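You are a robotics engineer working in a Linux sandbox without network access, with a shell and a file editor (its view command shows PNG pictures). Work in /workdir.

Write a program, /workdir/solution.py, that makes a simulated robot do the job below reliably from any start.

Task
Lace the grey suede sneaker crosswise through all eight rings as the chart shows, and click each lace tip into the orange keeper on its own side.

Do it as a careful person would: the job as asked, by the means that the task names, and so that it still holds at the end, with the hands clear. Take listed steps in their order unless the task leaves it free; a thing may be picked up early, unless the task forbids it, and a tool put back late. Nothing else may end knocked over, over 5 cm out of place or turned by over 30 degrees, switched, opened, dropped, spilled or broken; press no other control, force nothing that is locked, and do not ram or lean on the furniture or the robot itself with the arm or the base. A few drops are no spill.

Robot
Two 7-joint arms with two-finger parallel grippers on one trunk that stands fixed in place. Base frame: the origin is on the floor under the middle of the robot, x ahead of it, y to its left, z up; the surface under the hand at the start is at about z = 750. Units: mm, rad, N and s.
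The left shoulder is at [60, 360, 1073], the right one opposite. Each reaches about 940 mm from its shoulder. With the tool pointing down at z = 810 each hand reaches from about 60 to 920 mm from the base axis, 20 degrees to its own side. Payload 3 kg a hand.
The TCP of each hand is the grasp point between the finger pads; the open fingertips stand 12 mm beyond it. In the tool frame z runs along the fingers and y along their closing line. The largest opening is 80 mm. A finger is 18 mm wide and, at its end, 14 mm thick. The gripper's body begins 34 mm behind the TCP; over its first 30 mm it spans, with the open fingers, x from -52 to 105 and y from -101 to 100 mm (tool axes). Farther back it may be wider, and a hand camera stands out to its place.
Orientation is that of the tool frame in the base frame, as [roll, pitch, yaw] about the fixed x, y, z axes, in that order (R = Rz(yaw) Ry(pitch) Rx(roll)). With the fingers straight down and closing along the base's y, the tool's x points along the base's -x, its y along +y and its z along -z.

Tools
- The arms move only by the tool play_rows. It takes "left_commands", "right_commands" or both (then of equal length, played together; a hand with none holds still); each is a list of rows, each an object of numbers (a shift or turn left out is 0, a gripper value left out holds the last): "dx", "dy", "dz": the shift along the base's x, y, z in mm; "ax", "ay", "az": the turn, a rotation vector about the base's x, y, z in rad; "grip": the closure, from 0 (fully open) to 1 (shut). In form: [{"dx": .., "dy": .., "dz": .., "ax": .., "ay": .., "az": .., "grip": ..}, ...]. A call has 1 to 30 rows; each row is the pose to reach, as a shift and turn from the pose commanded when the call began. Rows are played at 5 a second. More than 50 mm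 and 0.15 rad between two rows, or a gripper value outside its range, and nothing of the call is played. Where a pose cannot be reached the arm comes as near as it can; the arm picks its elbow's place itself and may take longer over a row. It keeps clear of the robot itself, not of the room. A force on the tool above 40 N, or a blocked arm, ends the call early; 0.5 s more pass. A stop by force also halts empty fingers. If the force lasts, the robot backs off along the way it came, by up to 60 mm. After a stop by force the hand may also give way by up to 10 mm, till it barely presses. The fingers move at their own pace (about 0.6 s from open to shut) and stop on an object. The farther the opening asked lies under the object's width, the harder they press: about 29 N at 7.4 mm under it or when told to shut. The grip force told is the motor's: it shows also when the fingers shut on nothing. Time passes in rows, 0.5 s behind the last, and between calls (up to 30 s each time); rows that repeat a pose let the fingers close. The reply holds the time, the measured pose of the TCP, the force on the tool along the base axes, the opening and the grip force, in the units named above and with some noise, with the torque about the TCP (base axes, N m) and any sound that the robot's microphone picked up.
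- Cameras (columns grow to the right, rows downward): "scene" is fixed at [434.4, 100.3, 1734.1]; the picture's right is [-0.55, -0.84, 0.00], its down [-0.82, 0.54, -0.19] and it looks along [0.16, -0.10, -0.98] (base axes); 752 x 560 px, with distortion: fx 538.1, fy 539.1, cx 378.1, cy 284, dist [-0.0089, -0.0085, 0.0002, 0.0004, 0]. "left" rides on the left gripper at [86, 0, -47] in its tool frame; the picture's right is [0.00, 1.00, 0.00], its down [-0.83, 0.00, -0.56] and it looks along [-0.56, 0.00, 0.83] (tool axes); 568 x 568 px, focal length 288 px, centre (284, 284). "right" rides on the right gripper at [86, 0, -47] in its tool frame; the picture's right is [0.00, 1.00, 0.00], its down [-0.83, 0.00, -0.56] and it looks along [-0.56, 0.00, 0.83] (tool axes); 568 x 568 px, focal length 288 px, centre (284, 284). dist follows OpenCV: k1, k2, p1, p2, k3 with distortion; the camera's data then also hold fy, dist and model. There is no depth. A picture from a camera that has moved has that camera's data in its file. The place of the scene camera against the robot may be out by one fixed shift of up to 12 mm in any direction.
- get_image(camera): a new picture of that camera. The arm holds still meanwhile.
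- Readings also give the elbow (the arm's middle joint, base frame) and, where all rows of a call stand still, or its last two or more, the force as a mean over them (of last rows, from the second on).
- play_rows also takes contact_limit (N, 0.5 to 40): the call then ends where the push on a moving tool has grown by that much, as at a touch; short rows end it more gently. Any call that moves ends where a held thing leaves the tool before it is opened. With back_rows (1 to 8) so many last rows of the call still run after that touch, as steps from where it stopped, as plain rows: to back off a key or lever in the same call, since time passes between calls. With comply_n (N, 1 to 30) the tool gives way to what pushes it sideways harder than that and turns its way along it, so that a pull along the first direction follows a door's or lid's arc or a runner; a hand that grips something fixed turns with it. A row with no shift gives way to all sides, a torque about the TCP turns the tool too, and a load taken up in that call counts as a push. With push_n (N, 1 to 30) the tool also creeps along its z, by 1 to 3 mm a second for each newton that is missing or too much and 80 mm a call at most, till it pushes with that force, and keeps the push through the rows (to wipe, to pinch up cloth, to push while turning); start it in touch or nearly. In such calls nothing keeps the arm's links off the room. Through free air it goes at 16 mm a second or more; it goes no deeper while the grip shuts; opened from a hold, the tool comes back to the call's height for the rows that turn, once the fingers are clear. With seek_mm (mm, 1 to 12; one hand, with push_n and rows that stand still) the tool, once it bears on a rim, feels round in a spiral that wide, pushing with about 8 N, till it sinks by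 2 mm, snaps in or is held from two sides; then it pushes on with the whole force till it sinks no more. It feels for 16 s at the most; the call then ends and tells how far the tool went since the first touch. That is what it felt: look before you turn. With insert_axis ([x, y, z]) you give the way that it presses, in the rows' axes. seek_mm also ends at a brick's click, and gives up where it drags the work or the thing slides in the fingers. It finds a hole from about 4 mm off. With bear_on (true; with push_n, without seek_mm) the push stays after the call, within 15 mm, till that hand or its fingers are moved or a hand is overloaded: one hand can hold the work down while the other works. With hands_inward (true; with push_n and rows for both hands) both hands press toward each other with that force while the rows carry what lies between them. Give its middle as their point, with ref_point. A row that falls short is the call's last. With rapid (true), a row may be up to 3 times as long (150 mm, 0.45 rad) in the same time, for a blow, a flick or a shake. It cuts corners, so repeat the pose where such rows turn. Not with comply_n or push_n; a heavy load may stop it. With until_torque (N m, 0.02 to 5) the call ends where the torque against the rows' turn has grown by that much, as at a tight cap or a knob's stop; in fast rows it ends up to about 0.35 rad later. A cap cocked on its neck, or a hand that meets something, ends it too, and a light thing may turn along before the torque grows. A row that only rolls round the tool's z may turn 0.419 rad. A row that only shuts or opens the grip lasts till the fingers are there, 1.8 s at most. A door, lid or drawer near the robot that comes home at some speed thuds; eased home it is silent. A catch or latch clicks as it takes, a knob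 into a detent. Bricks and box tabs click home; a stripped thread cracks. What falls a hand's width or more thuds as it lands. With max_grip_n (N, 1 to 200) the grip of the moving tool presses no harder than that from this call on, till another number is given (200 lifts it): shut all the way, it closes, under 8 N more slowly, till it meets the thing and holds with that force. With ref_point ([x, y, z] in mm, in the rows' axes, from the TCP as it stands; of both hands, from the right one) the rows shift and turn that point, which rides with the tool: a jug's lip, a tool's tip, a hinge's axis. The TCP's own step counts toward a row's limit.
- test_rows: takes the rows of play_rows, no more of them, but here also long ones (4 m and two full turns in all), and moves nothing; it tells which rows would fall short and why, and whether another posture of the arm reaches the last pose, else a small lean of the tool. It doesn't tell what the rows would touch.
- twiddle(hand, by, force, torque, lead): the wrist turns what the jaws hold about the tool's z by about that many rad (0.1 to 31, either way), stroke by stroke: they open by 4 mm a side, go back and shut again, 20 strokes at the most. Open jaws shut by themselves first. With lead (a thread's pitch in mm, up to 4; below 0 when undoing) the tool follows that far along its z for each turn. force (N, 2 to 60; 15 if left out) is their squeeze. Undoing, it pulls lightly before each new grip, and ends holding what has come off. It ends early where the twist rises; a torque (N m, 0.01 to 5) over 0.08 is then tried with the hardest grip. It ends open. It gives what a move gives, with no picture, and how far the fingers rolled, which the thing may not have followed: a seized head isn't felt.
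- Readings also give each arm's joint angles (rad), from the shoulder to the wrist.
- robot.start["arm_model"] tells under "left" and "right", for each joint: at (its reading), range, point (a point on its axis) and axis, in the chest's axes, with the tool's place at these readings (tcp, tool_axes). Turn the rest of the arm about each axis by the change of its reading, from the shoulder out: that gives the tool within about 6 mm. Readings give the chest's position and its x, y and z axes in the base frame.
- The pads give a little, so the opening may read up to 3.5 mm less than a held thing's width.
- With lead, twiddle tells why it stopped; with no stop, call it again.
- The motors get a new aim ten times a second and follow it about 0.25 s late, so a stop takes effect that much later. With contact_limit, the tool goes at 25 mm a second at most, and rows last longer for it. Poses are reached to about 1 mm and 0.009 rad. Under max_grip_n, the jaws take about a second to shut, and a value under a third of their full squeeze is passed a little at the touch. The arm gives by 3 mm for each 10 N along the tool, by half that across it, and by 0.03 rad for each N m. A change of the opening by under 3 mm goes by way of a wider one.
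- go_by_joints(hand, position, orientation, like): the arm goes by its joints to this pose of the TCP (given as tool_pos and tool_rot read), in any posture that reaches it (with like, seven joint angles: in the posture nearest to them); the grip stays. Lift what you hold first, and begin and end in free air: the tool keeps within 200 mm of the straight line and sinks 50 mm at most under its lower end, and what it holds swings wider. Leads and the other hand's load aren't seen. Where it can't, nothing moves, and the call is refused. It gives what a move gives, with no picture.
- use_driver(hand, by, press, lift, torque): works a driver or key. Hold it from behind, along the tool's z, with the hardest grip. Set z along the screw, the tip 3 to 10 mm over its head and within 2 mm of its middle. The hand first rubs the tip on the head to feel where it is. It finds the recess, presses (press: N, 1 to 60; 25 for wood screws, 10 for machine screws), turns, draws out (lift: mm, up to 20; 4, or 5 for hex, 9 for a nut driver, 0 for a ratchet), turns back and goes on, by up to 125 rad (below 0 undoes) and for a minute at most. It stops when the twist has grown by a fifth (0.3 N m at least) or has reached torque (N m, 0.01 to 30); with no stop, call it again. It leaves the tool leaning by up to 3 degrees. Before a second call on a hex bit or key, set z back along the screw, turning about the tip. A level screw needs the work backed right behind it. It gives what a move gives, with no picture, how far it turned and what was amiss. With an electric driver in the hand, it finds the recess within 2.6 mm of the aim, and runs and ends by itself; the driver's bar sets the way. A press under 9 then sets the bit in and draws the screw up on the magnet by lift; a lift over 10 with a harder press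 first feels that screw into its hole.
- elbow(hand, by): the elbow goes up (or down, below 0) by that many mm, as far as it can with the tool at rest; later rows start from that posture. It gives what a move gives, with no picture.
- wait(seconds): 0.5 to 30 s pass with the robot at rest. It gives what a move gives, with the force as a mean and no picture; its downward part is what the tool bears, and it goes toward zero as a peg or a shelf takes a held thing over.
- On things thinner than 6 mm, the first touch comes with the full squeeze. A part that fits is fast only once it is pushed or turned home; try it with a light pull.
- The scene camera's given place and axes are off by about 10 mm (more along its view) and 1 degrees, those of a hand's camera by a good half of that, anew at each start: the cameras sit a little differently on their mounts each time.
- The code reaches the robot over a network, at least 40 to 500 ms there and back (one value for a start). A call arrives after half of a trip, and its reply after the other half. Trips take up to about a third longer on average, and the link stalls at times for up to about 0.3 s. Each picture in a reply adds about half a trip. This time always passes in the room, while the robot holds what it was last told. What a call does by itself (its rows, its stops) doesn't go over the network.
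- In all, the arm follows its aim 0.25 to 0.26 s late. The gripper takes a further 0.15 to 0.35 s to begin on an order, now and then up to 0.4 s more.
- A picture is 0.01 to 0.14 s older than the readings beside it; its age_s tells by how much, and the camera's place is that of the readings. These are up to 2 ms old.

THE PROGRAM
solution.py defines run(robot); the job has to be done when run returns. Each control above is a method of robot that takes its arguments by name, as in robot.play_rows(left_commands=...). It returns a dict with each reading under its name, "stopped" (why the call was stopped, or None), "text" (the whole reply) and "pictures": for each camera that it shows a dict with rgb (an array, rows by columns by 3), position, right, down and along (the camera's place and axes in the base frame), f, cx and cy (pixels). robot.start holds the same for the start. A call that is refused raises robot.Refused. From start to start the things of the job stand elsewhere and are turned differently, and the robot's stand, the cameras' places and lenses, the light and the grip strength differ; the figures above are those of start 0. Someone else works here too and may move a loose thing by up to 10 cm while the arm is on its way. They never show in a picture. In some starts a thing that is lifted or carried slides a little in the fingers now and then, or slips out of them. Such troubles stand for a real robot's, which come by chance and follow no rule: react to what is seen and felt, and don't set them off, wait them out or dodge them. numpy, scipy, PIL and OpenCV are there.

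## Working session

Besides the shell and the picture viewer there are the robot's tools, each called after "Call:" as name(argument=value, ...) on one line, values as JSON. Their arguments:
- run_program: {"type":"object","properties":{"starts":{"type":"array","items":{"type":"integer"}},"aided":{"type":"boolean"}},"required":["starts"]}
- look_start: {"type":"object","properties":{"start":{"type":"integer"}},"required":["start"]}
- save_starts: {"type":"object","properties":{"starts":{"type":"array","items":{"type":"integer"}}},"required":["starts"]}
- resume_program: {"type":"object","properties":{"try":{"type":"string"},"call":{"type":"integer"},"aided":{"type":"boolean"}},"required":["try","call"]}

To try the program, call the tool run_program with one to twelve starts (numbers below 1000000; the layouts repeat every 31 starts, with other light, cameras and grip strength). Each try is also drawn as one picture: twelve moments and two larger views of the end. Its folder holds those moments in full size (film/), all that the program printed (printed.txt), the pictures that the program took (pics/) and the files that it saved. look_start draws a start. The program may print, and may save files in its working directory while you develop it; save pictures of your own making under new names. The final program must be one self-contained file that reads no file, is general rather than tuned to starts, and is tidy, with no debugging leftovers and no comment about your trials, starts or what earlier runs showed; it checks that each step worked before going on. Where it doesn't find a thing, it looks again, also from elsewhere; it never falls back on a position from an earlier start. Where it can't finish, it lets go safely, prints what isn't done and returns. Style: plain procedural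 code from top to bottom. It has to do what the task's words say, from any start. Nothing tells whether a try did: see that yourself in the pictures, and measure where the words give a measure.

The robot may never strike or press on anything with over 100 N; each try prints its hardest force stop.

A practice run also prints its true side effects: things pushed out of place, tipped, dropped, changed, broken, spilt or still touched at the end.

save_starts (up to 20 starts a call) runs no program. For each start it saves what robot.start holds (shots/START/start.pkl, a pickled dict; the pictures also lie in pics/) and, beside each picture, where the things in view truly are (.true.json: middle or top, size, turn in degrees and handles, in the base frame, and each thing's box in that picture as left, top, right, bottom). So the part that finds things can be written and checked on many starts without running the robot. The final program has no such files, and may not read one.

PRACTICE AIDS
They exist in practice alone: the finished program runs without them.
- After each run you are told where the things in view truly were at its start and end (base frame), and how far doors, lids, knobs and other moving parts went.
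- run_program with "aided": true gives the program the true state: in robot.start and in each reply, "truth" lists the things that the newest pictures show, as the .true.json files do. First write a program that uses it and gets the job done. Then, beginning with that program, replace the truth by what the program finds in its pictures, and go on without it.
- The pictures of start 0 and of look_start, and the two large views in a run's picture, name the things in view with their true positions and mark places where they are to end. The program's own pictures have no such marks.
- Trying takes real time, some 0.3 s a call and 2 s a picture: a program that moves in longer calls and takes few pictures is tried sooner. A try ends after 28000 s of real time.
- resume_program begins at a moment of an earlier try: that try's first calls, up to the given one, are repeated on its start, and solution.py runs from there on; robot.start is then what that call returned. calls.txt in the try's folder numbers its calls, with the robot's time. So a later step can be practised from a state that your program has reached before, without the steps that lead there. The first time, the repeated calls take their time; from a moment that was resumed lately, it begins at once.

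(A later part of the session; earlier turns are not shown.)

```bash
cd /workdir; sed -n 430,853p p2.py
```

```text
        if all(in_reach(job, p + 8 * level(p - shoulder(job)), a) and body_is_clear(p, a, margin=12) for p, a in poses):
            return tip
    raise Trouble("there is no free place on the table")


def lay_down(job, end, spot, run_in=0.0):
    """Carry the held tip to a spot on the table, trailing the lace behind it; nearer if the lace holds it back."""
    ring = row_point(end.rings, end.side)
    position, axes = laying_pose(job, job.held, spot)
    if job.held.axis[0] < 0:
        run_in = 0.0  # the camera is on the shoe's side of the fingers
    for nearer in (0, 0, 15, 15, 25):
        position = position + nearer * level(ring - position)
        low = position + 12 * UP - (np.clip(abs(position[1]) - 125, 0, run_in) + 6) * spot.axis
        over = brought_in_reach(job, np.r_[(low - 15 * spot.axis)[:2], np.clip(pose(job)[0][2] - 10, low[2], job.travel_height)], axes)
        stops = [(over, axes), (low, axes), (position + 8 * UP - 3 * spot.axis, axes)]
        if not travel(job, *stops, step=6, contact_limit=3.5, may_stop=True):
            travel(job, (position, axes), step=3, contact_limit=4, may_stop=True)
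            break
        now, now_axes = pose(job)
        travel(job, (now + 8 * level(ring - now) + 10 * UP, now_axes), step=4)
    release(job, end, 14)
    position, axes = pose(job)
    travel(job, (position + 30 * UP, axes), step=15)


def shift_tip(job, end):
    """Take a tip from wherever it lies to a free spot on its side of the shoe; returns whether there was a way to take it."""
    grasp = plan_any_grasp(job, end.tip, end.misses)
    if grasp is None:
        return False
    position, axes, opening = grasp
    held = in_hand(end.tip, position, axes)
    spot = free_spot(job, end, row_point(end.rings, end.side), resting_distance(end), held, is_due_for_keeper(job, end))
    grip_tip(job, end, position, axes, opening, short=3 if lies_on_table(end.tip) else 6)
    travel(job, (brought_in_reach(job, np.r_[position[:2], job.travel_height + 10], axes), axes), step=5, contact_limit=5)
    lay_down(job, end, spot, run_in=70)
    return True


def views_beside_shoe(job, side):
    place = np.array([-80.0, side * 160, 235.0])
    axes = easy_axes(job, place, side * LEFT, 45)
    views = []
    for shift in ([0, 0, 0], [-45, 40, 0], [-45, -40, 0]):
        hop(job, brought_in_reach(job, place, axes) + axes @ shift, axes, opening=80)
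        views.append(look(job))
    return views


def area_map(mask, window):
    """For each place, the area of the mask within a window round it."""
    return cv2.filter2D(mask.astype(np.float32), -1, window.astype(np.float32))


def distance_to_line(points, start, stop):
    """Distance, as seen from above, of points from the line between two others."""
    offsets, line = (points - start)[..., :2], (stop - start)[:2]
    return np.linalg.norm(offsets - np.clip(offsets @ line / (line @ line), 0, 1)[..., None] * line, axis=-1)


def lace_pinches(job, end, views, side, height):
    """Place, direction and opening of the pinches on this end's lace at one height: best on one strand, far along toward its tip."""
    points = grid(range(-380, 161), side * np.arange(361), (height,)).reshape(-1, 361, 3)
    bare = np.max([sample(view, table_mask(view), points) for view in views], axis=0) > 0.5
    lace = ~bare & (ndimage.distance_transform_edt(ndimage.distance_transform_edt(~bare) < 12) >= 17)
    other = job.ends[-end.home]
    from_ring, from_tip, from_other = (np.linalg.norm(points - point, axis=2) for point in (
        row_point(end.rings, end.side), end.tip.rear, other.tip.middle))
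    pieces, _ = ndimage.label(ndimage.binary_dilation(lace, iterations=5))
    others = ndimage.binary_dilation(lace & np.isin(pieces, pieces[from_other < 20]), iterations=30)
    lace &= ~others | (side == end.side)
    if is_laced(other) and not other.clicked:
        lace &= distance_to_line(points, row_point(4, other.side), straightened(other.tip, other.side).nose) > 28
    merit = from_ring - 0.6 * from_tip - 300 * others + np.minimum(from_other, 80)
    window = grid(range(-52, 53), side * np.arange(-52, 53), (0,)).reshape(105, 105, 3)
    choices = []
    for yaw, opening in itertools.product(range(0, 180, 15), (16, 26, 44, 66) if height < 5 else (26,)):
        along, across, _ = (window @ about(UP, yaw)).transpose(2, 0, 1)
        under_fingers = (abs(along) < 12) & (abs(abs(across) - opening / 2 - 6) < 10)
        front, back = (area_map(lace, (abs(along - edge) < 2) & (abs(across) < opening / 2 - 4)) for edge in (7, -7))
        fits = (np.minimum(front, back) > 8) & (area_map(~bare, under_fingers) < 6)
        choices += [(merit[i, j] - opening - front[i, j] - back[i, j] - height, points[i, j], yaw, opening)
                    for i, j in 3 * np.argwhere(fits[::3, ::3])]
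    return choices


def plan_lace_pinch(job, end, side):
    """A grasp on this end's lace, on the table or in the air on one side of the shoe, or None."""
    views = views_beside_shoe(job, side)
    choices = [choice for height in range(2, 75, 9) for choice in lace_pinches(job, end, views, side, height)]
    grasps = []
    for _, point, yaw, opening in sorted(choices, key=lambda choice: -choice[0]):
        position = np.r_[point[:2], max(point[2] - 9, FINGER_END - 1)]
        for axes in (hand_axes(way * about(UP, yaw) @ HEEL) for way in (side, -side)):
            new = len(grasps) < 3 and all(np.linalg.norm(position - grasp[0]) > 40 for grasp in grasps)
            if new and in_reach(job, position, axes) and body_is_clear(position, axes, margin=6):
                grasps.append((position, axes, opening))
    return grasps[end.misses // 3 % len(grasps)] if grasps else None


def heap_place(nose):
    """Where slack lace can fall beside the shoe, well away from a tip laid with its nose at this point."""
    across = max(abs(nose[1]) - 135, 100)
    along = np.sqrt(max(135 ** 2 - (abs(nose[1]) - across) ** 2, 0))
    return np.array([nose[0] + np.copysign(along, -100 - nose[0]), np.copysign(across, nose[1]), 0.0])


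def haul_lace(job, end):
    """Lift this end's lace until the tip hangs and let the tip down first; a long end's slack is trailed away from it.

    Returns whether there was any lace to take.
    """
    grasp = plan_lace_pinch(job, end, end.side) or plan_lace_pinch(job, end, -end.side)
    if grasp is None:
        return False
    position, axes, _ = grasp
    ring, behind, laced = row_point(end.rings, end.side), free_length(end), is_laced(end)

    def over(point, height):
        height = min(height, ring[2] + 0.95 * behind)
        outward = min(np.linalg.norm((point - ring)[:2]), np.sqrt(max(behind ** 2 - (height - ring[2]) ** 2, 0)))
        place = brought_in_reach(job, np.r_[(ring + outward * level(point - ring))[:2], height], axes)
        return place + max(10 - body_room(place, axes, 12), 0) * UP, axes

    spot = free_spot(job, end, ring, resting_distance(end) if laced else 140, make_tip(np.array([33.0, 0, 10]), HEEL), laced)
    pinch(job, end, holds_lace, *grasp, short=8)
    end.tip, end.entered, end.drawn, end.strayed = spot, False, laced or end.rings == 0, True
    foot = np.array([-70.0, end.side * 110, 0])
    travel(job, over(position, 140), over(foot, min(ring[2] + behind - 20, 520)), step=5, contact_limit=3.2, may_stop=True)
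    if not holds_lace(job):
        raise Trouble("the lace slipped out of the fingers")
    swung = hand_axes(level(spot.nose - ring)) @ hand_axes(level(position - ring)).T @ axes
    if laced and in_reach(job, over(spot.nose, 200)[0], swung):
        axes = swung
    position, _ = pose(job)
    behind = np.linalg.norm(position - ring) - 10
    hanging = free_length(end) + TIP_LENGTH - behind
    landing, _ = over(spot.nose, hanging)
    trail = 0 if laced else min(hanging, 135)
    away = landing + trail * level(heap_place(landing) - landing)
    stops = [over(position, min(position[2], hanging + 40)), (landing, axes),
             over(away, max(landing[2] - 0.8 * trail, 25)), over(away, 25)]
    travel(job, *stops, step=6, contact_limit=4, may_stop=True)
    if not laced:
        end.tip = make_tip(np.r_[landing[:2], TIP_RADIUS], level(landing - away))
    set_opening(job, 20)
    return True


# ---------------------------------------------------------------- lacing

def free_length(end):
    return END_LENGTH - ROW_LENGTH * end.rings


def is_laced(end):
    return end.rings == 4 and end.drawn


def is_due_for_keeper(job, end):
    return end.rings == 4 and is_laced(job.ends[-end.home])


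def resting_distance(end):
    """How far from its ring a tip is laid aside; a short end lies almost straight."""
    return free_length(end) - 60 if is_laced(end) else 170


def count_ring(end, change):
    end.rings, end.side = end.rings + change, -end.side
    end.entered = end.drawn = end.strayed = False


def has_left_ring(end, margin):
    return end.entered and -end.side * end.tip.rear[1] > ROWS[0, 1] + margin


def draw_out(job, end):
    """Take the nose that sticks out of a ring, draw the tip through its middle and lay it on the table."""
    tip, side = end.tip, -end.side
    ring = row_point(end.rings + 1, side)
    axes = hand_axes(side * LEFT, 0.25 * HEEL - UP) @ about([0, 1, 0], np.clip(np.degrees(tip.axis[2]), -17, 0))
    out = (tip.nose[1] - ring[1]) / tip.axis[1]
    clear = PAD_HALF + np.clip(out - 11, 3.5, 6) + (0, 2, -1.5)[end.misses % 3]
    pinch = tip.nose - out * tip.axis + max(clear, out - 5) * unit(tip.axis + axes[:, 0])
    position = pinch - 7 * axes[:, 2]
    upright = end.rings == 3 and is_laced(job.ends[-end.home])
    spot = free_spot(job, end, ring, 160 if upright else 105, in_hand(tip, position, axes), upright)
    grip_tip(job, end, position, axes, 12 + 2 * abs((tip.nose - pinch) @ axes[:, 1]), short=4.5)
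    way = unit(side * LEFT + 0.22 * HEEL + 0.08 * UP)
    axes = hand_axes(way, 0.25 * HEEL - UP) @ hand_axes(job.held.axis, UP).T
    out += 2
    for aside, above in ((0.8, 0.5), (3, 2), (-2, 2), (1, -2.5), (0.8, 0.5)):
        centre = ring + aside * HEEL + above * UP
        travel(job, holding(job, centre + (out + 2) * way, axes), step=3)
        if not travel(job, holding(job, centre + (TIP_LENGTH + 28) * way, axes), step=2.5, contact_limit=2.8, may_stop=True):
            break
        out = TIP_LENGTH - 6
    count_ring(end, 1)
    if upright:
        # Some slack lets the lace sag, out of the way of the hand that is to take the tip from the shoe's side.
        position, axes = laying_pose(job, job.held, spot)
        farther = brought_in_reach(job, position + 55 * level(spot.rear - ring) + ring[2] * UP, axes)
        travel(job, (farther, axes), step=6, contact_limit=3.5, may_stop=True)
    lay_down(job, end, spot)


def put_back_other_tip(job, end):
    other = job.ends[-end.home]
    ring = row_point(other.rings, other.side)
    end.tip = other.tip
    lay_down(job, other, free_spot(job, other, ring, resting_distance(other), job.held, is_laced(other)), run_in=60)
    raise Trouble("the other end's tip was taken")


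def draw_slack(job, end, spare=0.0):
    """Lift the held tip until the lace is snug, or all but `spare`; its length tells of a missed ring or the wrong tip."""
    ring, full = row_point(end.rings, end.side), free_length(end)
    other = job.ends[-end.home]
    side_by_side = other.side == end.side and not other.clicked
    position, axes = pose(job)
    foot = np.array([np.clip(position[0], -90, -40), end.side * 120.0, 0.0])

    def lifted(length, axes):
        return foot + UP * (ring[2] + np.sqrt(length ** 2 - np.sum((foot - ring)[:2] ** 2))) - axes @ job.held.rear, axes

    for lean in range(0, 75, 5):
        top_axes = about(np.cross(level(foot - shoulder(job)), UP), lean) @ axes
        if wrist_distance(job, *lifted(full + 30 - spare, top_axes)) < WRIST_REACH - 10:
            break
    stops, length = [(brought_in_reach(job, np.r_[position[:2], 140.0], axes), axes)], 0.0
    for _ in range(5):
        stops.append(lifted(full - max(30, spare), top_axes))
        held_back = length < full - 30 and travel(job, *stops, step=5, contact_limit=3.5, may_stop=True)
        if not held_back and spare:
            return
        if not held_back and not travel(job, lifted(full + 30, top_axes), step=2, contact_limit=2.8, may_stop=True):
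            if end.strayed and side_by_side and other.rings < end.rings:
                put_back_other_tip(job, end)
            return count_ring(end, -1)
        position, axes = pose(job)
        before, length = length, np.linalg.norm(position + axes @ job.held.rear - ring)
        if length > full - 10 or length > full - 50 and length < before + 2:
            return
        stops = [(np.r_[position[:2], max(position[2] - (15 if length > full - 50 else 40), 140)], axes)]
        travel(job, *stops, step=8)
    from_other_ring = np.linalg.norm(position + axes @ job.held.rear - row_point(other.rings, other.side))
    if side_by_side and abs(from_other_ring - free_length(other)) < 15:
        put_back_other_tip(job, end)
    if length < 200:
        raise Trouble("the lace is caught")


def seen_hold(job, view, gripped):
    """The held tip, slid along its own axis to where the camera sees its nose."""
    position, axes = pose(job)
    dome = gripped.nose - TIP_RADIUS * gripped.axis
    outline = dome + TIP_RADIUS * unit(np.cross(LEFT, dome - axes.T @ (view.position - position)))
    slides = np.arange(-12, 9, 0.25)
    points = outline + np.array([[slide * gripped.axis + aside * LEFT for aside in np.arange(-5, 5.1, 0.25)] for slide in slides])
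    labels, _ = ndimage.label(sample(view, brass_mask(view), position + points @ axes.T) > 0.5)
    brass = labels == 1 + np.argmax(np.bincount(labels.ravel(), minlength=2)[1:])
    slide = max(slides[brass.sum(1) > 5], default=-np.inf)
    if abs(slide) > 7:
        raise Trouble("the tip has slid in the fingers")
    return make_tip(gripped.nose + 0.8 * slide * gripped.axis, gripped.axis)


def survey_shoe(job, place, axes):
    """With a tip in hand, look down at the keeper until the frame is seen to sit on the shoe."""
    for nudge in (0 * HEEL, 0 * HEEL, 25 * HEEL, -15 * HEEL + 25 * axes[:, 0], 10 * HEEL - 30 * axes[:, 0]):
        travel(job, (brought_in_reach(job, place + nudge, axes), axes), step=15)
        if follow_shoe(job, look(job)) < 5:
            return
    raise Trouble("the keeper is not where it was")


def push_nose(job, centre, axes):
    """Push the held tip along its own axis through the middle of a ring; returns how far its nose got."""
    axis = axes @ job.held.axis
    out = min(17.5, job.held.nose[0] - PAD_HALF - 3.5)
    for _ in range(3):
        touched = travel(job, holding(job, centre + out * axis, axes), step=2.5, contact_limit=4, may_stop=True)
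        position, now_axes = pose(job)
        depth = (position + now_axes @ job.held.nose - centre) @ axis
        if not touched or not 2.5 < depth <= 13:
            break
    return depth


def put_through(job, end):
    """Bring the held tip across the shoe and leave it balanced in the next ring, pushed in from the inside."""
    row, side, gripped = end.rings + 1, -end.side, job.held
    ring = row_point(row, side)
    gap = (ROWS[row - 1, 0] + ring[0]) / 2
    fingers = (0.42 if row == 4 else 0.3) * HEEL - UP
    straight = hand_axes(side * LEFT + 0.05 * HEEL - RING_DIP * UP, fingers)
    aimed = hand_axes(side * LEFT + 0.18 * HEEL - RING_DIP * UP, fingers)
    across = hand_axes(level(straight[:, 0]))
    over = np.array([gap + 1, ring[1] - side * 3.5, ring[2] + 18])
    travel(job, (brought_in_reach(job, np.array([gap - 10, -side * 150, 215.0]), across), across), step=20)
    for higher in (0.0, 2.5, -2.0):
        survey_shoe(job, np.array([max(gap, -85), -side * 60, 205.0]), across)
        travel(job, holding(job, over - 60 * across[:, 0] + 12 * UP, straight), holding(job, over, straight), step=12)
        job.held = seen_hold(job, look(job), gripped)
        centre = ring - (1.0 if row == 4 else 0.0) * HEEL + higher * UP
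        before = holding(job, centre - 3.8 * aimed @ job.held.axis, aimed)
        travel(job, holding(job, over, straight), step=4)
        if not travel(job, holding(job, over - 17 * UP, straight), before, step=3, contact_limit=6, may_stop=True):
            settle(job, *before, point=job.held.nose)
            if push_nose(job, centre, aimed) > 13:
                release(job, end, 9)
                end.entered = True
                position, axes = pose(job)
                return travel(job, (position - 28 * axes[:, 2], axes), step=7)
            travel(job, before, step=4)
        position, axes = pose(job)
        travel(job, (position - 30 * axes[:, 2], axes), step=6)
    raise Trouble("the tip does not go through the ring")


# ---------------------------------------------------------------- the keeper

def keeper_axes(job, side):
    """The hand lying on its side with the held tip upright, turned as the wrist allows and so that its body has most room."""
    turns = range(-110, -19, 2) if job.hand == "right" else [*range(-80, -59, 2), *range(20, 81, 2)]
    choices = []
    for turn in turns:
        ahead = about(UP, turn) @ level(-shoulder(job))
        position, axes = holding(job, hole_point(side) - HOLE_DEPTH * UP, hand_axes(UP, ahead) @ hand_axes(-job.held.axis, UP).T)
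        stretch = max(wrist_distance(job, position + 60 * UP, axes) - WRIST_REACH + 10, 0)
        over_other_hole = side * ahead[1] > 0.35
        choices.append((min(body_room(position, axes, 3), 30) - stretch - abs(abs(turn) - 60) / 20 - 1000 * over_other_hole, axes))
    return max(choices, key=lambda choice: choice[0])[1]


def press_down(job, point, axes):
    """Press the held tip down into a point of the keeper, until it clicks or proves to stand on the top."""
    for beyond in (-3, 0.5, 2, 3.5, 5, 7):
        touched = travel(job, holding(job, point - (HOLE_DEPTH + beyond) * UP, axes), step=1.2, contact_limit=9, may_stop=True)
        if is_latched(job) or touched and beyond < 0:
            break


def feel_for_hole(job, hole, axes):
    """Try the upright tip on the hole and round it, until it clicks or has sunk in up to the fingers."""
    ahead = level(axes[:, 2])
    for along, across in ((0, 0), (2.2, 0), (-2.2, 0), (1, 2.3), (1, -2.3), (-1.3, 2.3), (-1.3, -2.3), (4.4, 0), (-4.4, 0), (-6.6, 0)):
        point = hole + along * ahead + across * np.cross(UP, ahead)
        above = holding(job, point + 4 * UP, axes)
        if not travel(job, above, step=5, contact_limit=9, may_stop=True):
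            settle(job, *above, point=job.held.nose)
            press_down(job, point, axes)
        position, _ = pose(job)
        if is_latched(job) or position[2] < hole[2] + FINGER_END + 1:
            return
        travel(job, (np.r_[position[:2], max(position[2] + 6, above[0][2] + 2)], axes), step=5)
    travel(job, holding(job, hole + 45 * UP, axes), step=6)
    raise Trouble("the tip does not go into the keeper")


def press_anew(job, end, axes):
    """Take a tip that stands loose in its hole farther up, and press it on down."""
    position, _ = pose(job)
    point = np.r_[end.tip.nose[:2], KEEPER[2]]
    higher = point + 20 * UP - 7 * level(axes[:, 2])
    travel(job, (np.r_[position[:2], higher[2]], axes), (higher, axes), step=2)
    close_softly(job)
    squeeze(job, holds_tip)
    position, now_axes = pose(job)
    job.held = make_tip(now_axes.T @ (point - (HOLE_DEPTH - 3) * UP - position), now_axes.T @ -UP)
    press_down(job, point, axes)


def click_in(job, end):
    """Stand the held tip upright and press it into the hole on its side, until it stays latched with the fingers open."""
    hole, axes = hole_point(end.home), keeper_axes(job, end.home)
    ahead = level(axes[:, 2])
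    downward = hand_axes(ahead)
    travel(job, (brought_in_reach(job, np.array([-45, end.home * 120, 250.0]), downward), downward), step=20)
    survey_shoe(job, np.array([-20, 0, 235.0]) - 50 * downward[:, 0] + 15 * end.home * LEFT, downward)
    travel(job, holding(job, hole + 75 * UP - 30 * ahead, axes), holding(job, hole + 25 * UP, axes), step=12)
    job.heard = ""
    feel_for_hole(job, hole, axes)
    release(job, end, 11)
    for _ in range(3):
        if not is_latched(job):
            press_anew(job, end, axes)
            release(job, end, 11)
    job.travel_height = TRAVEL_HEIGHT + 65
    position, axes = pose(job)
    back = position - 45 * axes[:, 2]
    travel(job, (back, axes), (back - 30 * ahead + 100 * UP, axes), step=8)
    end.clicked = is_latched(job)
    if not end.clicked:
        raise Trouble("the tip does not click into the keeper")


def stands_in_keeper(view, side):
    """Whether metal rises from that hole and turns into white lace at the height of a tip pushed home."""
    top = TIP_LENGTH - HOLE_DEPTH
    sideways = level(np.cross(UP, hole_point(side) - view.position))
    heights = np.arange(0.0, top + 5)
    points = np.array([[hole_point(side) + height * UP + aside * sideways for aside in range(-3, 4)] for height in heights])
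    red, blue = sample(view, view.red, points), sample(view, view.blue, points)
    metal = ((blue < 0.6 * red) & (red > 25)).sum(1) >= 3
    lace = ((blue > 0.75 * red) & (blue > 0.75 * np.median(red[heights < 5]))).sum(1) >= 2
    return metal[heights < top - 9].mean() > 0.75 and lace[heights > top].mean() > 0.7


def check_keeper(job):
    """Look at the keeper from several sides; a tip that is not seen in it is searched for, to be clicked in again."""
    unseen = list(job.ends.values())
    for yaw in (0, 40, -40, 75, -75):
        if unseen:
            view = view_keeper(job, yaw, 0, 0, 140, 0, 150)
            unseen = [end for end in unseen if not stands_in_keeper(view, end.home)]
    for end in unseen:
        tip = search_tip(job, end)
        if tip and np.linalg.norm(tip.middle - hole_point(end.home)) > 25:
            end.tip, end.clicked = tip, False
        else:
            print(f"The {SIDE_NAMES[end.home]} tip has clicked and lies nowhere else, but is not plainly seen in the keeper.")
```

```bash
cd /workdir; cat p1.py
```

```text
"""Lace the sneaker criss-cross and click both lace tips into the keeper.

One arm does the work. All planning is in the shoe's frame: its origin lies on the table under
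the middle of the keeper, with axes toward the heel, to the left of that, and up. Lengths are mm.
"""
import itertools
import re
from types import SimpleNamespace

import cv2
import numpy as np
from scipy import ndimage
from scipy.optimize import least_squares
from scipy.spatial.transform import Rotation

HEEL, LEFT, UP = np.eye(3)
FINGERS_DOWN = np.diag([1.0, -1.0, -1.0])

# The sneaker and its lace.
TABLE_HEIGHT = 750.0
TABLE_COLOUR = np.array([0.81, 1.0, 0.865], np.float32)
KEEPER = np.array([0.0, 0.0, 125.0])
HOLE_OFFSET, HOLE_DEPTH = 13.0, 10.0
ROWS = np.array([[-126.0, 28.0, 66.0],  # where the lace leaves the toe bar, then the four rings
                 [-103.2, 28.0, 80.7], [-77.1, 28.0, 90.5], [-51.1, 28.0, 99.1], [-25.1, 28.0, 105.4]])
OUTLINE_ALONG = (-197, -182, -155, -126, -103, -50, -20, 0, 55, 92, 110)
OUTLINE_HALF_WIDTH = (1, 35, 48, 54, 56, 53, 47, 46, 46, 36, 1)
OUTLINE_TOP = (20, 40, 54, 68, 78, 96, 105, 108, 110, 116, 116)
TIP_LENGTH, TIP_RADIUS = 36.0, 2.5
END_LENGTH, ROW_LENGTH = 598.0, 68.0
SIDE_NAMES = {1: "left", -1: "right"}

# The robot.
PAD_HALF, FINGER_END, FINGER_THICKNESS = 9.0, 12.5, 14.0
CAMERA_MOUNT = np.array([86.0, 0.0, -47.0])
FLANGE_BACK, WRIST_OFFSET, WRIST_REACH = 207.0, 88.0, 705.0
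TRAVEL_HEIGHT = 165.0
KEEPER_LEAN = 12.0
RING_DIP = 0.25
MOST_STEPS, MOST_MISHAPS = 90, 14


class Trouble(Exception):
    """A step did not go as planned."""


# ---------------------------------------------------------------- geometry

def unit(vector):
    return np.asarray(vector, float) / np.linalg.norm(vector)


def level(vector):
    return unit([vector[0], vector[1], 1e-9] * np.array([1, 1, 0]) + [1e-9, 0, 0])


def about(axis, degrees):
    return Rotation.from_rotvec(unit(axis) * np.radians(degrees)).as_matrix()


def hand_axes(ahead, fingers=-UP):
    """Tool axes with x along `ahead` and the fingers as nearly along `fingers` as that allows."""
    x = unit(ahead)
    z = unit(fingers - x * np.dot(fingers, x))
    return np.column_stack([x, np.cross(z, x), z])


def row_point(row, side):
    return ROWS[row] * [1, side, 1]


def hole_point(side):
    return KEEPER + side * HOLE_OFFSET * LEFT


def make_tip(nose, axis):
    axis = unit(axis)
    return SimpleNamespace(nose=nose, axis=axis, middle=nose - TIP_LENGTH / 2 * axis, rear=nose - TIP_LENGTH * axis)


def grid(*ranges):
    return np.array(list(itertools.product(*ranges)), float)


def shoe_height(points):
    along, across = points[..., 0], np.abs(points[..., 1])
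    half = np.interp(along, OUTLINE_ALONG, OUTLINE_HALF_WIDTH, left=1e-3, right=1e-3)
    height = np.interp(along, OUTLINE_ALONG, OUTLINE_TOP) * np.clip(1 - (across / half) ** 4, 0, 1) ** 0.4
    for u, v, z in ROWS[1:]:
        height = np.where((abs(along - u) < 9) & (abs(across - v) < 3), z + 9, height)
    return np.where((abs(along) < 10) & (across < 24), KEEPER[2], height)


BODY = np.vstack([grid((-8, 0, 8), range(-100, 101, 5), (-34,)),
                  grid((-18, 18), range(-90, 91, 5), (-34,)),
                  grid((-26, 26), range(-100, 101, 5), (-46,)),
                  grid((-52, -42), range(-20, 21, 5), (-48, -85)),
                  grid((45, 60, 75, 90, 105), range(-20, 21, 5), (-40,)),
                  grid((105,), range(-20, 21, 5), (-75,))])


def body_room(position, axes, margin):
    """The least height of the hand's body over the table and the shoe, were it out by `margin` to a side."""
    points = position + BODY @ axes.T
    return np.min([points[:, 2] - shoe_height(points + shift) for shift in (margin * LEFT, -margin * LEFT)])


def body_is_clear(position, axes, margin=1.0):
    """Whether the hand's body stays off the table, the shoe and the chart behind the heel."""
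    points = position + BODY @ axes.T
    return body_room(position, axes, margin) > margin / 2 and np.all(points[:, 0] + 0.6 * abs(points[:, 1]) < 200)


# ---------------------------------------------------------------- moving the arm

def pose(job):
    position = np.array(job.reading[job.hand + "_tool_pos"], float)
    axes = Rotation.from_euler("xyz", job.reading[job.hand + "_tool_rot"]).as_matrix()
    return job.axes.T @ (position - job.origin), job.axes.T @ axes


def shoulder(job):
    return job.axes.T @ (job.shoulder - job.origin)


def lean_and_yaw(job, position, axes):
    """Split an orientation into its lean and its yaw, and tell how far the wrist is from its stops.

    The last joint cannot turn all the way round, so yaw is counted from the middle of its gap.
    """
    lean = np.cross(-UP, axes[:, 2])
    lean *= np.arctan2(np.linalg.norm(lean), -axes[2, 2]) / max(np.linalg.norm(lean), 1e-9)
    ahead = Rotation.from_rotvec(-lean).apply(axes[:, 0])
    outward = position - shoulder(job)
    gap = np.arctan2(outward[1], outward[0]) + np.radians(-45 if job.hand == "left" else 52)
    turned = (np.arctan2(ahead[1], ahead[0]) - gap) % (2 * np.pi)
    return lean, gap + turned, np.degrees(min(turned, 2 * np.pi - turned))


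def wrist_distance(job, position, axes):
    flange = position - FLANGE_BACK * axes[:, 2] - shoulder(job)
    along = flange @ axes[:, 2]
    return np.hypot(along, np.linalg.norm(flange - along * axes[:, 2]) - WRIST_OFFSET)


def in_reach(job, position, axes):
    return wrist_distance(job, position, axes) < WRIST_REACH and lean_and_yaw(job, position, axes)[2] > 20


def brought_in_reach(job, position, axes):
    while wrist_distance(job, position, axes) > WRIST_REACH:
        position = position + 5 * level(shoulder(job) - position)
    return position


def easy_axes(job, position, ahead, margin):
    """The hand pointing down, its camera as nearly toward `ahead` as keeps the last joint off its stops."""
    choices = [hand_axes(about(UP, turn) @ level(ahead)) for turn in sorted(range(-90, 91, 10), key=abs)]
    return next(axes for axes in choices if lean_and_yaw(job, position, axes)[2] > margin)


def listen(job, reading):
    job.heard += " ".join(re.findall(r"^heard:(.*)", reading["text"], re.MULTILINE))
    return reading


def is_latched(job):
    """A tip snaps as its hole takes it, and pops if it comes loose again."""
    return re.findall("snap|click|pop", job.heard)[-1:] in (["snap"], ["click"])


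def play(job, rows, **options):
    job.reading = listen(job, job.robot.play_rows(**{job.hand + "_commands": rows}, **options))
    return job.reading["stopped"]


def jaw_width(job):
    return job.reading[job.hand + "_grip_width"]


def holds_tip(job):
    return 2.6 < jaw_width(job) < 6


def holds_lace(job):
    return 0.7 < jaw_width(job) < 16


def set_opening(job, width):
    play(job, [{"grip": 1 - width / 80}])


def plan_path(job, stops, step):
    position, axes = pose(job)
    path = []
    for target, target_axes in stops:
        lean, yaw, _ = lean_and_yaw(job, position, axes)
        target_lean, target_yaw, _ = lean_and_yaw(job, target, target_axes)
        turn = abs(target_yaw - yaw) + np.linalg.norm(target_lean - lean)
        count = int(np.ceil(max(np.linalg.norm(target - position) / step, turn / 0.125, 1)))
        for t in np.arange(1, count + 1) / count:
            tilted = Rotation.from_rotvec(lean + t * (target_lean - lean)).as_matrix()
            turned = about(UP, np.degrees(yaw + t * (target_yaw - yaw)))
            path.append((position + t * (target - position), tilted @ turned @ FINGERS_DOWN))
        position, axes = target, target_axes
    return path + path[-1:]


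def travel(job, *stops, step=35.0, opening=None, may_stop=False, **options):
    """Move through the given (position, axes) poses; returns whether a touch ended the move early."""
    path = plan_path(job, stops, step)
    while path:
        position, axes = pose(job)
        rows, reached, last = [], [0], np.zeros(6)
        while reached[-1] < len(path) and len(rows) < 30:
            target, target_axes = path[reached[-1]]
            row = np.r_[job.axes @ (target - position), job.axes @ Rotation.from_matrix(target_axes @ axes.T).as_rotvec()]
            if rows and np.linalg.norm(row[3:]) > 2.6:
                break
            parts = np.ceil(max(np.linalg.norm((row - last)[:3]) / 48, np.linalg.norm((row - last)[3:]) / 0.145, 1))
            last = last + (row - last) / parts
            rows.append(dict(zip(("dx", "dy", "dz", "ax", "ay", "az"), map(float, last))))
            reached.append(reached[-1] + int(parts == 1))
        if opening is not None:
            rows[0]["grip"], opening = 1 - opening / 80, None
        stopped = play(job, rows, **options) or ""
        if job.held is not None and not holds_tip(job):
            raise Trouble("the tip slipped out of the fingers")
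        if "left the tool" in stopped:
            played = re.search(r"row (\d+)", stopped)
            path = path[reached[min(int(played.group(1)), len(rows)) if played else 1]:]
        elif stopped and may_stop:
            return True
        elif stopped:
            raise Trouble(f"the arm was stopped: {stopped}")
        elif np.linalg.norm(pose(job)[0] - position - job.axes.T @ last[:3]) > 25:
            raise Trouble("a pose was out of reach")
        else:
            path = path[reached[-1]:]
    return False


def settle(job, position, axes, point=np.zeros(3), tolerance=0.9):
    """Repeat a pose until the given point of the tool is where it should be."""
    for _ in range(4):
        now, now_axes = pose(job)
        miss = np.linalg.norm(now + now_axes @ point - position - axes @ point)
        if miss < tolerance or miss < 3 and np.linalg.norm(job.reading[job.hand + "_force"]) > 3:
            break
        travel(job, (position, axes))
    if miss > 3:
        raise Trouble("the arm does not reach its pose")


def hop(job, position, axes, opening=None, height=None):
    """Go to a pose by way of a height at which the hand clears the shoe."""
    height = height or job.travel_height
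    now, now_axes = pose(job)
    stops = [(position, axes)]
    if position[2] < height:
        stops.insert(0, (brought_in_reach(job, np.r_[position[:2], height], axes), axes))
    if now[2] < height - 10:
        stops.insert(0, (brought_in_reach(job, np.r_[now[:2], height], now_axes), now_axes))
    travel(job, *stops, opening=opening)


def unwind_shoulder(job):
    """Where the first and third joints have wound against each other, they cost reach: turn them back, well above the shoe."""
    angles = job.reading[job.hand + "_joint angles"]
    if min(abs(angles[0]), abs(angles[2])) > 0.9 and angles[0] * angles[2] < 0:
        place = np.array([-60.0, 0.0, 340.0])
        hop(job, place, hand_axes(level(shoulder(job) - place)))
        job.reading = job.robot.go_by_joints(hand=job.hand, position=list(job.reading[job.hand + "_tool_pos"]),
                                             orientation=list(job.reading[job.hand + "_tool_rot"]), like=[0.3, 0.4, 0, 1.6, 0, 1.2, 0])


# ---------------------------------------------------------------- pictures

def white_balance(picture):
    """The gains that take out a camera's colour cast; the greenest wide patch in its picture is the table."""
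    colours = cv2.GaussianBlur(picture["rgb"].astype(np.float32), (0, 0), 3) + 1
    red, green, blue = colours.transpose(2, 0, 1)
    greenness = np.where(green > 25, green / np.sqrt(red * blue), 0)
    table = abs(greenness - np.percentile(greenness, 95)) < 0.05
    return TABLE_COLOUR / np.median(colours[table] / green[table, None], axis=0)


def as_view(job, reading, camera):
    picture = reading["pictures"][camera]
    axes = job.axes.T @ np.column_stack([picture["right"], picture["down"], picture["along"]])
    red, green, blue = cv2.GaussianBlur(picture["rgb"] * job.gains[camera], (0, 0), 0.6).transpose(2, 0, 1)
    return SimpleNamespace(red=red, green=green, blue=blue, axes=axes,
                           position=job.axes.T @ (np.array(picture["position"], float) - job.origin),
                           focal=np.array([picture["f"], picture.get("fy", picture["f"])], float),
                           centre=np.array([picture["cx"], picture["cy"]], float) - 0.5)


def remounted(view, mount):
    """The view as seen from where the hand camera truly sits: a shift and a turn in its own axes."""
    axes = view.axes @ Rotation.from_rotvec(mount[3:]).as_matrix()
    return SimpleNamespace(**{**vars(view), "position": view.position + view.axes @ mount[:3], "axes": axes})


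def look(job):
    return remounted(as_view(job, listen(job, job.robot.get_image(camera=job.hand)), job.hand), job.mount)


def project(view, points):
    seen = (np.asarray(points, float) - view.position) @ view.axes
    return seen[..., :2] / np.maximum(seen[..., 2:], 1e-3) * view.focal + view.centre


def pixels_per_mm(view, point):
    return view.focal[0] / max((point - view.position) @ view.axes[:, 2], 20.0)


def ray(view, pixel):
    return unit(view.axes @ np.r_[(pixel - view.centre) / view.focal, 1.0])


def at_height(view, pixel, height):
    direction = ray(view, pixel)
    return view.position + direction * (height - view.position[2]) / min(direction[2], -1e-3)


def sample(view, image, points, outside=0.0):
    pixels = project(view, points)
    return ndimage.map_coordinates(image.astype(np.float32), [pixels[..., 1], pixels[..., 0]], order=1, cval=outside)


def orange_mask(view):
    return (view.red > 1.55 * view.green) & (view.red > 2 * view.blue) & (view.green > 0.9 * view.blue) & (view.red > 45)


def table_mask(view):
    return (view.green > 1.08 * view.red + 1) & (view.green > 0.93 * view.blue) & (view.green > 18)


def brass_mask(view, yellow=0.27):
    return (view.red - view.blue > yellow * view.red + 3) & (view.green > 0.68 * view.red) & (view.green < 1.2 * view.red)


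# ---------------------------------------------------------------- finding the shoe

def move_frame(job, shift, degrees):
    turn = about(UP, degrees)
    job.origin, job.axes = job.origin + job.axes @ shift, job.axes @ turn
    for end in job.ends.values():
        end.tip = make_tip(turn.T @ (end.tip.nose - shift), turn.T @ end.tip.axis)


def spot_shoe(view):
    """Rough place and direction of the shoe: an orange block with the shoe's colours around it."""
    orange, table = orange_mask(view), table_mask(view)
    if table.mean() < 0.03:
        return None
    dark = (np.maximum(view.red, view.green) < 0.75 * np.median(view.green[table])) & ~table
    wood = (view.red > 1.1 * view.green) & (view.green > 1.1 * view.blue) & ~orange
    tongue = grid(range(-114, -24, 6), range(-24, 25, 6), (0,))
    tongue[:, 2] = 103 + 0.3 * tongue[:, 0]
    parts = [(dark, tongue), (dark, grid(range(-186, -162, 6), range(-18, 19, 6), (42,))),
             (wood, grid(range(36, 76, 6), range(-10, 11, 5), (75,))),
             (table, grid(range(-194, 107, 15), (-125, -105, 105, 125), (0,))),
             (~table, grid(range(-164, -43, 8), (-44, 44), (25,)))]
    angles = np.arange(-180, 180, 2)
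    turns = np.array([about(UP, angle).T for angle in angles])
    count, _, stats, centres = cv2.connectedComponentsWithStats(orange.astype(np.uint8))
    best, best_score = None, 0.68
    for i in range(1, count):
        keeper = at_height(view, centres[i], KEEPER[2] - 4)
        if 450 < stats[i, 4] / pixels_per_mm(view, keeper) ** 2 < 5000:
            foot = keeper * [1, 1, 0]
            scores = np.mean([sample(view, mask, foot + points @ turns).mean(1) for mask, points in parts], axis=0)
            if scores.max() > best_score:
                best, best_score = (foot, angles[scores.argmax()]), scores.max()
    return best


def keeper_holes(view):
    """Pixels of the keeper's two holes, from right to left, or None."""
    count, labels, stats, centres = cv2.connectedComponentsWithStats(orange_mask(view).astype(np.uint8))
    scale = pixels_per_mm(view, KEEPER)
    redness = view.red - (view.green + view.blue) / 2
    for i in range(1, count):
        if not 400 < stats[i, 4] / scale ** 2 < 6000:
            continue
        if np.linalg.norm(at_height(view, centres[i], KEEPER[2]) - KEEPER) > 130:
            continue
        gaps, gap_count = ndimage.label(ndimage.binary_fill_holes(labels == i) & (labels != i))
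        holes = []
        for gap in (gaps == j + 1 for j in range(gap_count)):
            if 15 < gap.sum() / scale ** 2 < 110 and redness[gap].min() < 0.3 * np.median(redness[labels == i]):
                near = ndimage.binary_dilation(gap, np.ones((5, 5)))
                orange = np.median(redness[ndimage.binary_dilation(near, np.ones((3, 3))) & ~near])
                weight = np.clip((0.8 * orange - redness) / (0.6 * orange), 0, 1) * near
                holes.append(np.array(ndimage.center_of_mass(weight)[::-1]))
        holes.sort(key=lambda pixel: at_height(view, pixel, KEEPER[2])[1])
        if len(holes) == 2:
            span = np.linalg.norm(at_height(view, holes[1], KEEPER[2]) - at_height(view, holes[0], KEEPER[2]))
            if abs(span - 2 * HOLE_OFFSET) < 5:
                return np.array(holes)
    return None


def last_hole(view, side):
    """Pixel of the one hole still open, or None: a dark or shining dot with orange most of the way round, as lace may cross it."""
    orange, scale = orange_mask(view), pixels_per_mm(view, KEEPER)
    if not orange.any():
        return None
    circle = np.array([5.5 * about(UP, angle) @ HEEL for angle in range(0, 360, 15)])
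    outside = grid((-6, 0, 6), (side * 24,), (0,))
    dark = np.maximum(view.red, view.green) < 0.45 * np.median(view.red[orange])
    for mask, least, most in ((dark, 8, 40), (~orange, 27, 70)):
        _, _, stats, centres = cv2.connectedComponentsWithStats(mask.astype(np.uint8), connectivity=4)
        for i in np.flatnonzero((stats[:, 4] > least * scale ** 2) & (stats[:, 4] < most * scale ** 2)):
            place = at_height(view, centres[i], KEEPER[2])
            ringed = sample(view, orange, place + circle).mean() > 0.6 and sample(view, orange, place + outside).mean() < 0.3
            if ringed and np.linalg.norm(place - KEEPER) < 130:
                return centres[i:i + 1]
    return None


def view_keeper(job, yaw=0, pitch=0, roll=0, back=130, aside=0, above=230):
    """Look down at the keeper, with the camera on the robot's side of the hand when yaw is 0."""
    upright = hand_axes(about(UP, yaw) @ level(shoulder(job)))
    axes = upright @ about([0, 1, 0], -pitch) @ about([1, 0, 0], roll)
    camera = KEEPER + upright @ [back, aside, -above]
    hop(job, brought_in_reach(job, camera - axes @ CAMERA_MOUNT, axes), axes, opening=80)
    return look(job)


def fit_keeper(sightings, height_spread):
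    """Shift and turn of the keeper, and of the camera on its mount, that explain the holes seen; and the worst miss in pixels."""
    def misfit(x):
        holes = KEEPER + x[:3] + np.outer([-HOLE_OFFSET, HOLE_OFFSET], about(UP, x[3]) @ LEFT)
        errors = [(project(remounted(view, x[4:]), holes) - pixels).ravel() for view, pixels in sightings]
        return np.r_[np.concatenate(errors), 0.15 * np.r_[x[4:7] / 5, x[7:] / 0.01, x[2] / height_spread]]
    fit = least_squares(misfit, np.zeros(10), x_scale="jac")
    return fit.x, np.abs(fit.fun[:-7]).max()


def find_shoe(job):
    """Put the frame roughly on the shoe if it is plainly off it, from the hand camera or else from the scene camera."""
    for back, aside, above in ((150, 0, 260), (200, 120, 330), (200, -120, 330)):
        found = spot_shoe(view_keeper(job, back=back, aside=aside, above=above))
        if found:
            break
    else:
        park(job, job.hand)
        found = spot_shoe(as_view(job, job.robot.get_image(camera="scene"), "scene"))
    if not found:
        raise Trouble("the sneaker is not to be seen")
    if np.linalg.norm(found[0]) > 12 or abs(found[1]) > 6:
        move_frame(job, *found)


def calibrate(job):
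    """Measure the keeper's holes from all round: that gives the shoe's frame and the camera's mount."""
    way = 1 if job.hand == "left" else -1
    stations = [(0, 25, 0, 110, 0, 120), (65 * way, 0, 20 * way, 70, -40 * way, 140), (65 * way, 0, 0, 70, 0, 130),
                (0, 0, 0, 130, 0, 210), (-65 * way, 0, -20 * way, 70, 40 * way, 140), (-65 * way, 0, 0, 70, 0, 130),
                (-110 * way, 0, 0, 70, 0, 140)]
    for _ in range(3):
        job.mount = np.zeros(6)
        find_shoe(job)
        views = [view_keeper(job, *station) for station in stations]
        sightings = [(view, pixels) for view in views if (pixels := keeper_holes(view)) is not None]
        if len(sightings) >= 6:
            fit, worst = fit_keeper(sightings, height_spread=5)
            if abs(fit[2]) < 2.5:
                # The pictures bear out the given height of the table, which is the finer measure.
                fit, worst = fit_keeper(sightings, height_spread=0.1)
            if worst < 1.5:
                job.mount = fit[4:]
                return move_frame(job, fit[:3], fit[3])
    raise Trouble("the keeper could not be measured")


def park(job, hand):
    """Draw an arm back beside its shoulder, clear of the table and of the other arm."""
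    arm = SimpleNamespace(**{**vars(job), "hand": hand, "shoulder": shoulder_place(job.robot, hand)})
    place = arm.shoulder + [270, 160 if hand == "left" else -160, 80]
    hop(arm, job.axes.T @ (place - job.origin), job.axes.T @ hand_axes([-1, 0, 0]), height=300)
    job.reading = arm.reading


def shoulder_place(robot, hand):
    chest = np.array(robot.start["chest position"], float)
    return chest + np.array(robot.start["arm_model"][hand]["point"][0]) @ np.array(robot.start["chest axes"])


def choose_arm(job):
    """Find the shoe in the scene picture, choose the arm for it and draw the other one back."""
    found = spot_shoe(as_view(job, job.robot.start, "scene"))
    if not found:
        park(job, "left")
        park(job, "right")
        found = spot_shoe(as_view(job, job.robot.get_image(camera="scene"), "scene"))
    if not found:
        raise Trouble("the sneaker is not to be seen")
    move_frame(job, *found)
    left, right = (np.linalg.norm((shoulder_place(job.robot, hand) - job.origin)[:2]) for hand in ("left", "right"))
    job.hand = "left" if left < max(815, right) else "right"
    job.shoulder = shoulder_place(job.robot, job.hand)
    park(job, "right" if job.hand == "left" else "left")
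```

```bash
cd /workdir; cat /tmp/j.py; cat spy.py; cat mk.sh; cat evs.sh; ls runs | tail -50
```

```text
import glob,re,sys
import numpy as np
tot={}; 
for run in sorted(sum((glob.glob(f'runs/{p}_*') for p in sys.argv[1:]),[])):
    try: L=[re.sub(r'\s+',' ',l.strip()).replace('[ ','[').replace(' ]',']') for l in open(run+'/log.txt')]
    except FileNotFoundError: continue
    i=0
    while i<len(L):
        if L[i].startswith('TIP'): tip=L[i]
        if L[i].startswith('HELD') and ' draw_out ' in L[i+1]:
            m=re.match(r'TIP (\S+) rings (\d) nose \[(.*?)\] mid .* axis \[(.*?)\]',tip); key=('A' if m[1]=='1' else 'B')+str(int(m[2])+1)
            j=i+1; ev=[]; held=L[i]; drop=False
            while not L[j].startswith(('TIP','NOTIP')) and j<len(L)-1:
                if 'DROP' in L[j]: drop=True
                if re.match(r'\d+ \S+ (draw_out|lay_down<draw_out) ',L[j]) and 'stopped in' in L[j]:
                    p=[round(float(x)) for x in re.search(r'p \[(.*?)\]',L[j])[1].split()]
                    if p[2]>30: ev.append(('d' if ' draw_out ' in L[j] else 'l')+str(abs(p[1])))
                j+=1
            k=j
            while k<len(L)-1 and not L[k].startswith('DRAWN'): k+=1
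            d=L[k].split()
            t=tot.setdefault(key,[0,0]); t[0]+=1; t[1]+=bool(ev)
            if (ev or d[0]=='DRAWN' and d[1]!=key[1]) and not drop: print(run[5:].replace('_start',':'),L[i+1].split()[0],key,m[3],'|',m[4],'|',' '.join(ev),'->',d[1],d[-1])
        i+=1
print(tot)


# ======================= development logging =======================
import inspect, pickle, traceback, time
np.set_printoptions(precision=1, suppress=True, linewidth=220)
LOG = open('log.txt', 'w')
DEV = SimpleNamespace(n=0, job=None)
_print = print
def print(*a):
    _print(*a, file=LOG, flush=True)
def state():
    j = DEV.job
    def tp(t): return None if t is None else (t.nose.tolist(), t.axis.tolist())
    return dict(hand=j.hand, shoulder=j.shoulder.tolist(), origin=j.origin.tolist(), axes=j.axes.tolist(), mount=j.mount.tolist(), held=tp(j.held), travel_height=j.travel_height, gains={c: g.tolist() for c, g in j.gains.items()},
                ends={s: {k: (tp(v) if k == 'tip' else (v.item() if isinstance(v, np.generic) else v)) for k, v in vars(e).items()} for s, e in getattr(j, 'ends', {}).items()})
def restore(robot, st):
    def tp(t): return None if t is None else make_tip(np.array(t[0]), np.array(t[1]))
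    job = SimpleNamespace(robot=robot, reading=robot.wait(seconds=0.5), hand=st['hand'], held=tp(st['held']), heard='', travel_height=st.get('travel_height', 165.), **{k: np.array(st[k]) for k in ('shoulder', 'origin', 'axes', 'mount')})
    job.gains = {c: np.array(g, np.float32) for c, g in st['gains'].items()}
    job.ends = {s: SimpleNamespace(**{k: (tp(v) if k == 'tip' else v) for k, v in e.items()}) for s, e in st['ends'].items()}
    return job
STATES = open('states.txt', 'w')
class Spy:
    def __init__(s, robot): s.r = robot; s.start = robot.start; s.Refused = robot.Refused
    def __getattr__(s, name):
        def call(**kw):
            names = []
            f = inspect.currentframe().f_back
            while f and f.f_code.co_name != 'run':
                if 'job' in f.f_locals: DEV.job = f.f_locals['job']
                if f.f_code.co_name not in ('play', '_play', 'travel', 'look', '<listcomp>', 'main', 'hop', 'next_step', 'lace_shoe'): names.append(f.f_code.co_name)
                f = f.f_back
            if DEV.job: _print(DEV.n, repr(state()), file=STATES, flush=True)
            r = getattr(s.r, name)(**kw); DEV.n += 1; j = DEV.job
            tag = '<'.join(names[:3])
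            if name == 'get_image':
                tr = [((j.axes.T @ (np.array(t['centre']) - j.origin)).round().tolist(), t.get('tilt')) for t in r.get('truth') or [] if 'tip' in t['name']] if j else ''
                print(DEV.n, 'PIC', tag, tr)
            elif j and j.hand + '_tool_pos' in r:
                h = j.hand; p, R = pose(SimpleNamespace(**{**vars(j), 'reading': r}))
                extra = [l for l in r['text'].split('\n') if l and not l.startswith(('left', 'right', 'chest', 'clock', 'stops so far'))]
                print(DEV.n, 't%.0f' % r['clock'], tag, 'p', p, 'az %.0f' % np.degrees(np.arctan2(R[1, 0], R[0, 0])), 'F', j.axes.T @ r[h + '_force'], 'w', r[h + '_grip_width'], 'g', r[h + '_gripper_force'], 'q %.1f,%.1f,%.1f,%.1f' % tuple(r[h + '_joint angles'][i] for i in (0, 1, 2, 6)), r['stopped'] or '', extra or '')
            return r
        return call
_settle = settle
def settle(job, position, axes, point=np.zeros(3), tolerance=0.7):
    _settle(job, position, axes, point, tolerance); p, R = pose(job)
    print('   settled', p + R @ point - position - axes @ point, np.degrees(Rotation.from_matrix(R @ axes.T).as_rotvec()))
_find_tip = find_tip
def find_tip(job, end):
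    t = _find_tip(job, end)
    if t is None: return print('   NOTIP', end.home)
    print('   TIP', end.home, 'rings', end.rings, 'nose', t.nose, 'mid', t.middle, 'axis', (t.axis * 100).round(), 'len %.1f' % t.length); return t
_grip_tip = grip_tip
def grip_tip(job, *a, **k):
    _grip_tip(job, *a, **k); print('   HELD', job.held.nose, (job.held.axis * 100).round())
def run(robot):
    try: main(Spy(robot))
    except Exception:
        _print(traceback.format_exc()[-120:]); print(traceback.format_exc())
    _print('calls', DEV.n, 'cpu %.0f' % time.process_time())
_draw_slack = draw_slack
def draw_slack(job, end, **a):
    r = _draw_slack(job, end, **a); p, R = pose(job)
    print('   DRAWN', end.rings, 'len %.0f' % np.linalg.norm(p + R @ job.held.rear - row_point(end.rings, end.side)))
    return r
_follow_shoe = follow_shoe
def follow_shoe(job, view):
    o, a = job.origin, job.axes; m = _follow_shoe(job, view)
    print('   shoe', a.T @ (job.origin - o), '%.1f' % min(m, 999)); return m
_seen_hold = seen_hold
def seen_hold(job, view, gripped):
    t = _seen_hold(job, view, gripped); print('hold %.1f' % ((t.nose - gripped.nose) @ gripped.axis / 0.8)); return t
_report = report
def report(job):
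    _report(job); _print([(e.rings, e.clicked) for e in job.ends.values()])
MOST_MISHAPS = 11
#!/bin/bash
# mk.sh xfile [run call]
cd /workdir
{ cat p1.py p2.py; [ -f p3.py ] && sed 's/^def run(robot)/def main(robot)/' p3.py; 
if [ -n "$2" ]; then echo; echo "ST = $(python3 -c "
from off import *
st=states('runs/$2'); print(repr(st[max(k for k in st if k<=$3)]))")"; fi
[ "$1" != "-" ] && cat $1; cat spy.py; } > solution.py
python3 -c "import ast;ast.parse(open('solution.py').read())"
python3 ev.py "$@" | sed 's/the tip slipped out of the fingers\./slip/g; s/something is in the way of the fingers\./INWAY/g; s/a lace tip lies where the hand cannot take it\./CANT/g; s/\*\*[0-9]*:slip\*\* //g; s/The DROP/DROP/g; s/the fingers have missed the tip\./MISSED/g; s/the fingers did not close on what they came for\./NOTCLOSED/g; s/\(shoe999.0 \)\+/shoe? /g; s/\*\*[0-9]*:Not done[^*]*\*\*/ND/g; s/\*\*/*/g'
032_start89
032_start91
033_start101
033_start105
033_start107
033_start109
033_start110
033_start112
033_start114
033_start115
033_start121
033_start123
033_start94
033_start96
034_start124
034_start126
034_start128
034_start129
034_start131
034_start132
034_start133
034_start134
034_start135
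034_start137
034_start149
034_start153
035_start155
035_start156
035_start157
035_start158
035_start159
035_start160
035_start161
035_start162
035_start163
035_start164
035_start165
035_start166
036_start155
036_start157
036_start160
036_start161
036_start166
036_start167
036_start168
036_start169
036_start170
036_start171
036_start172
036_start173
```

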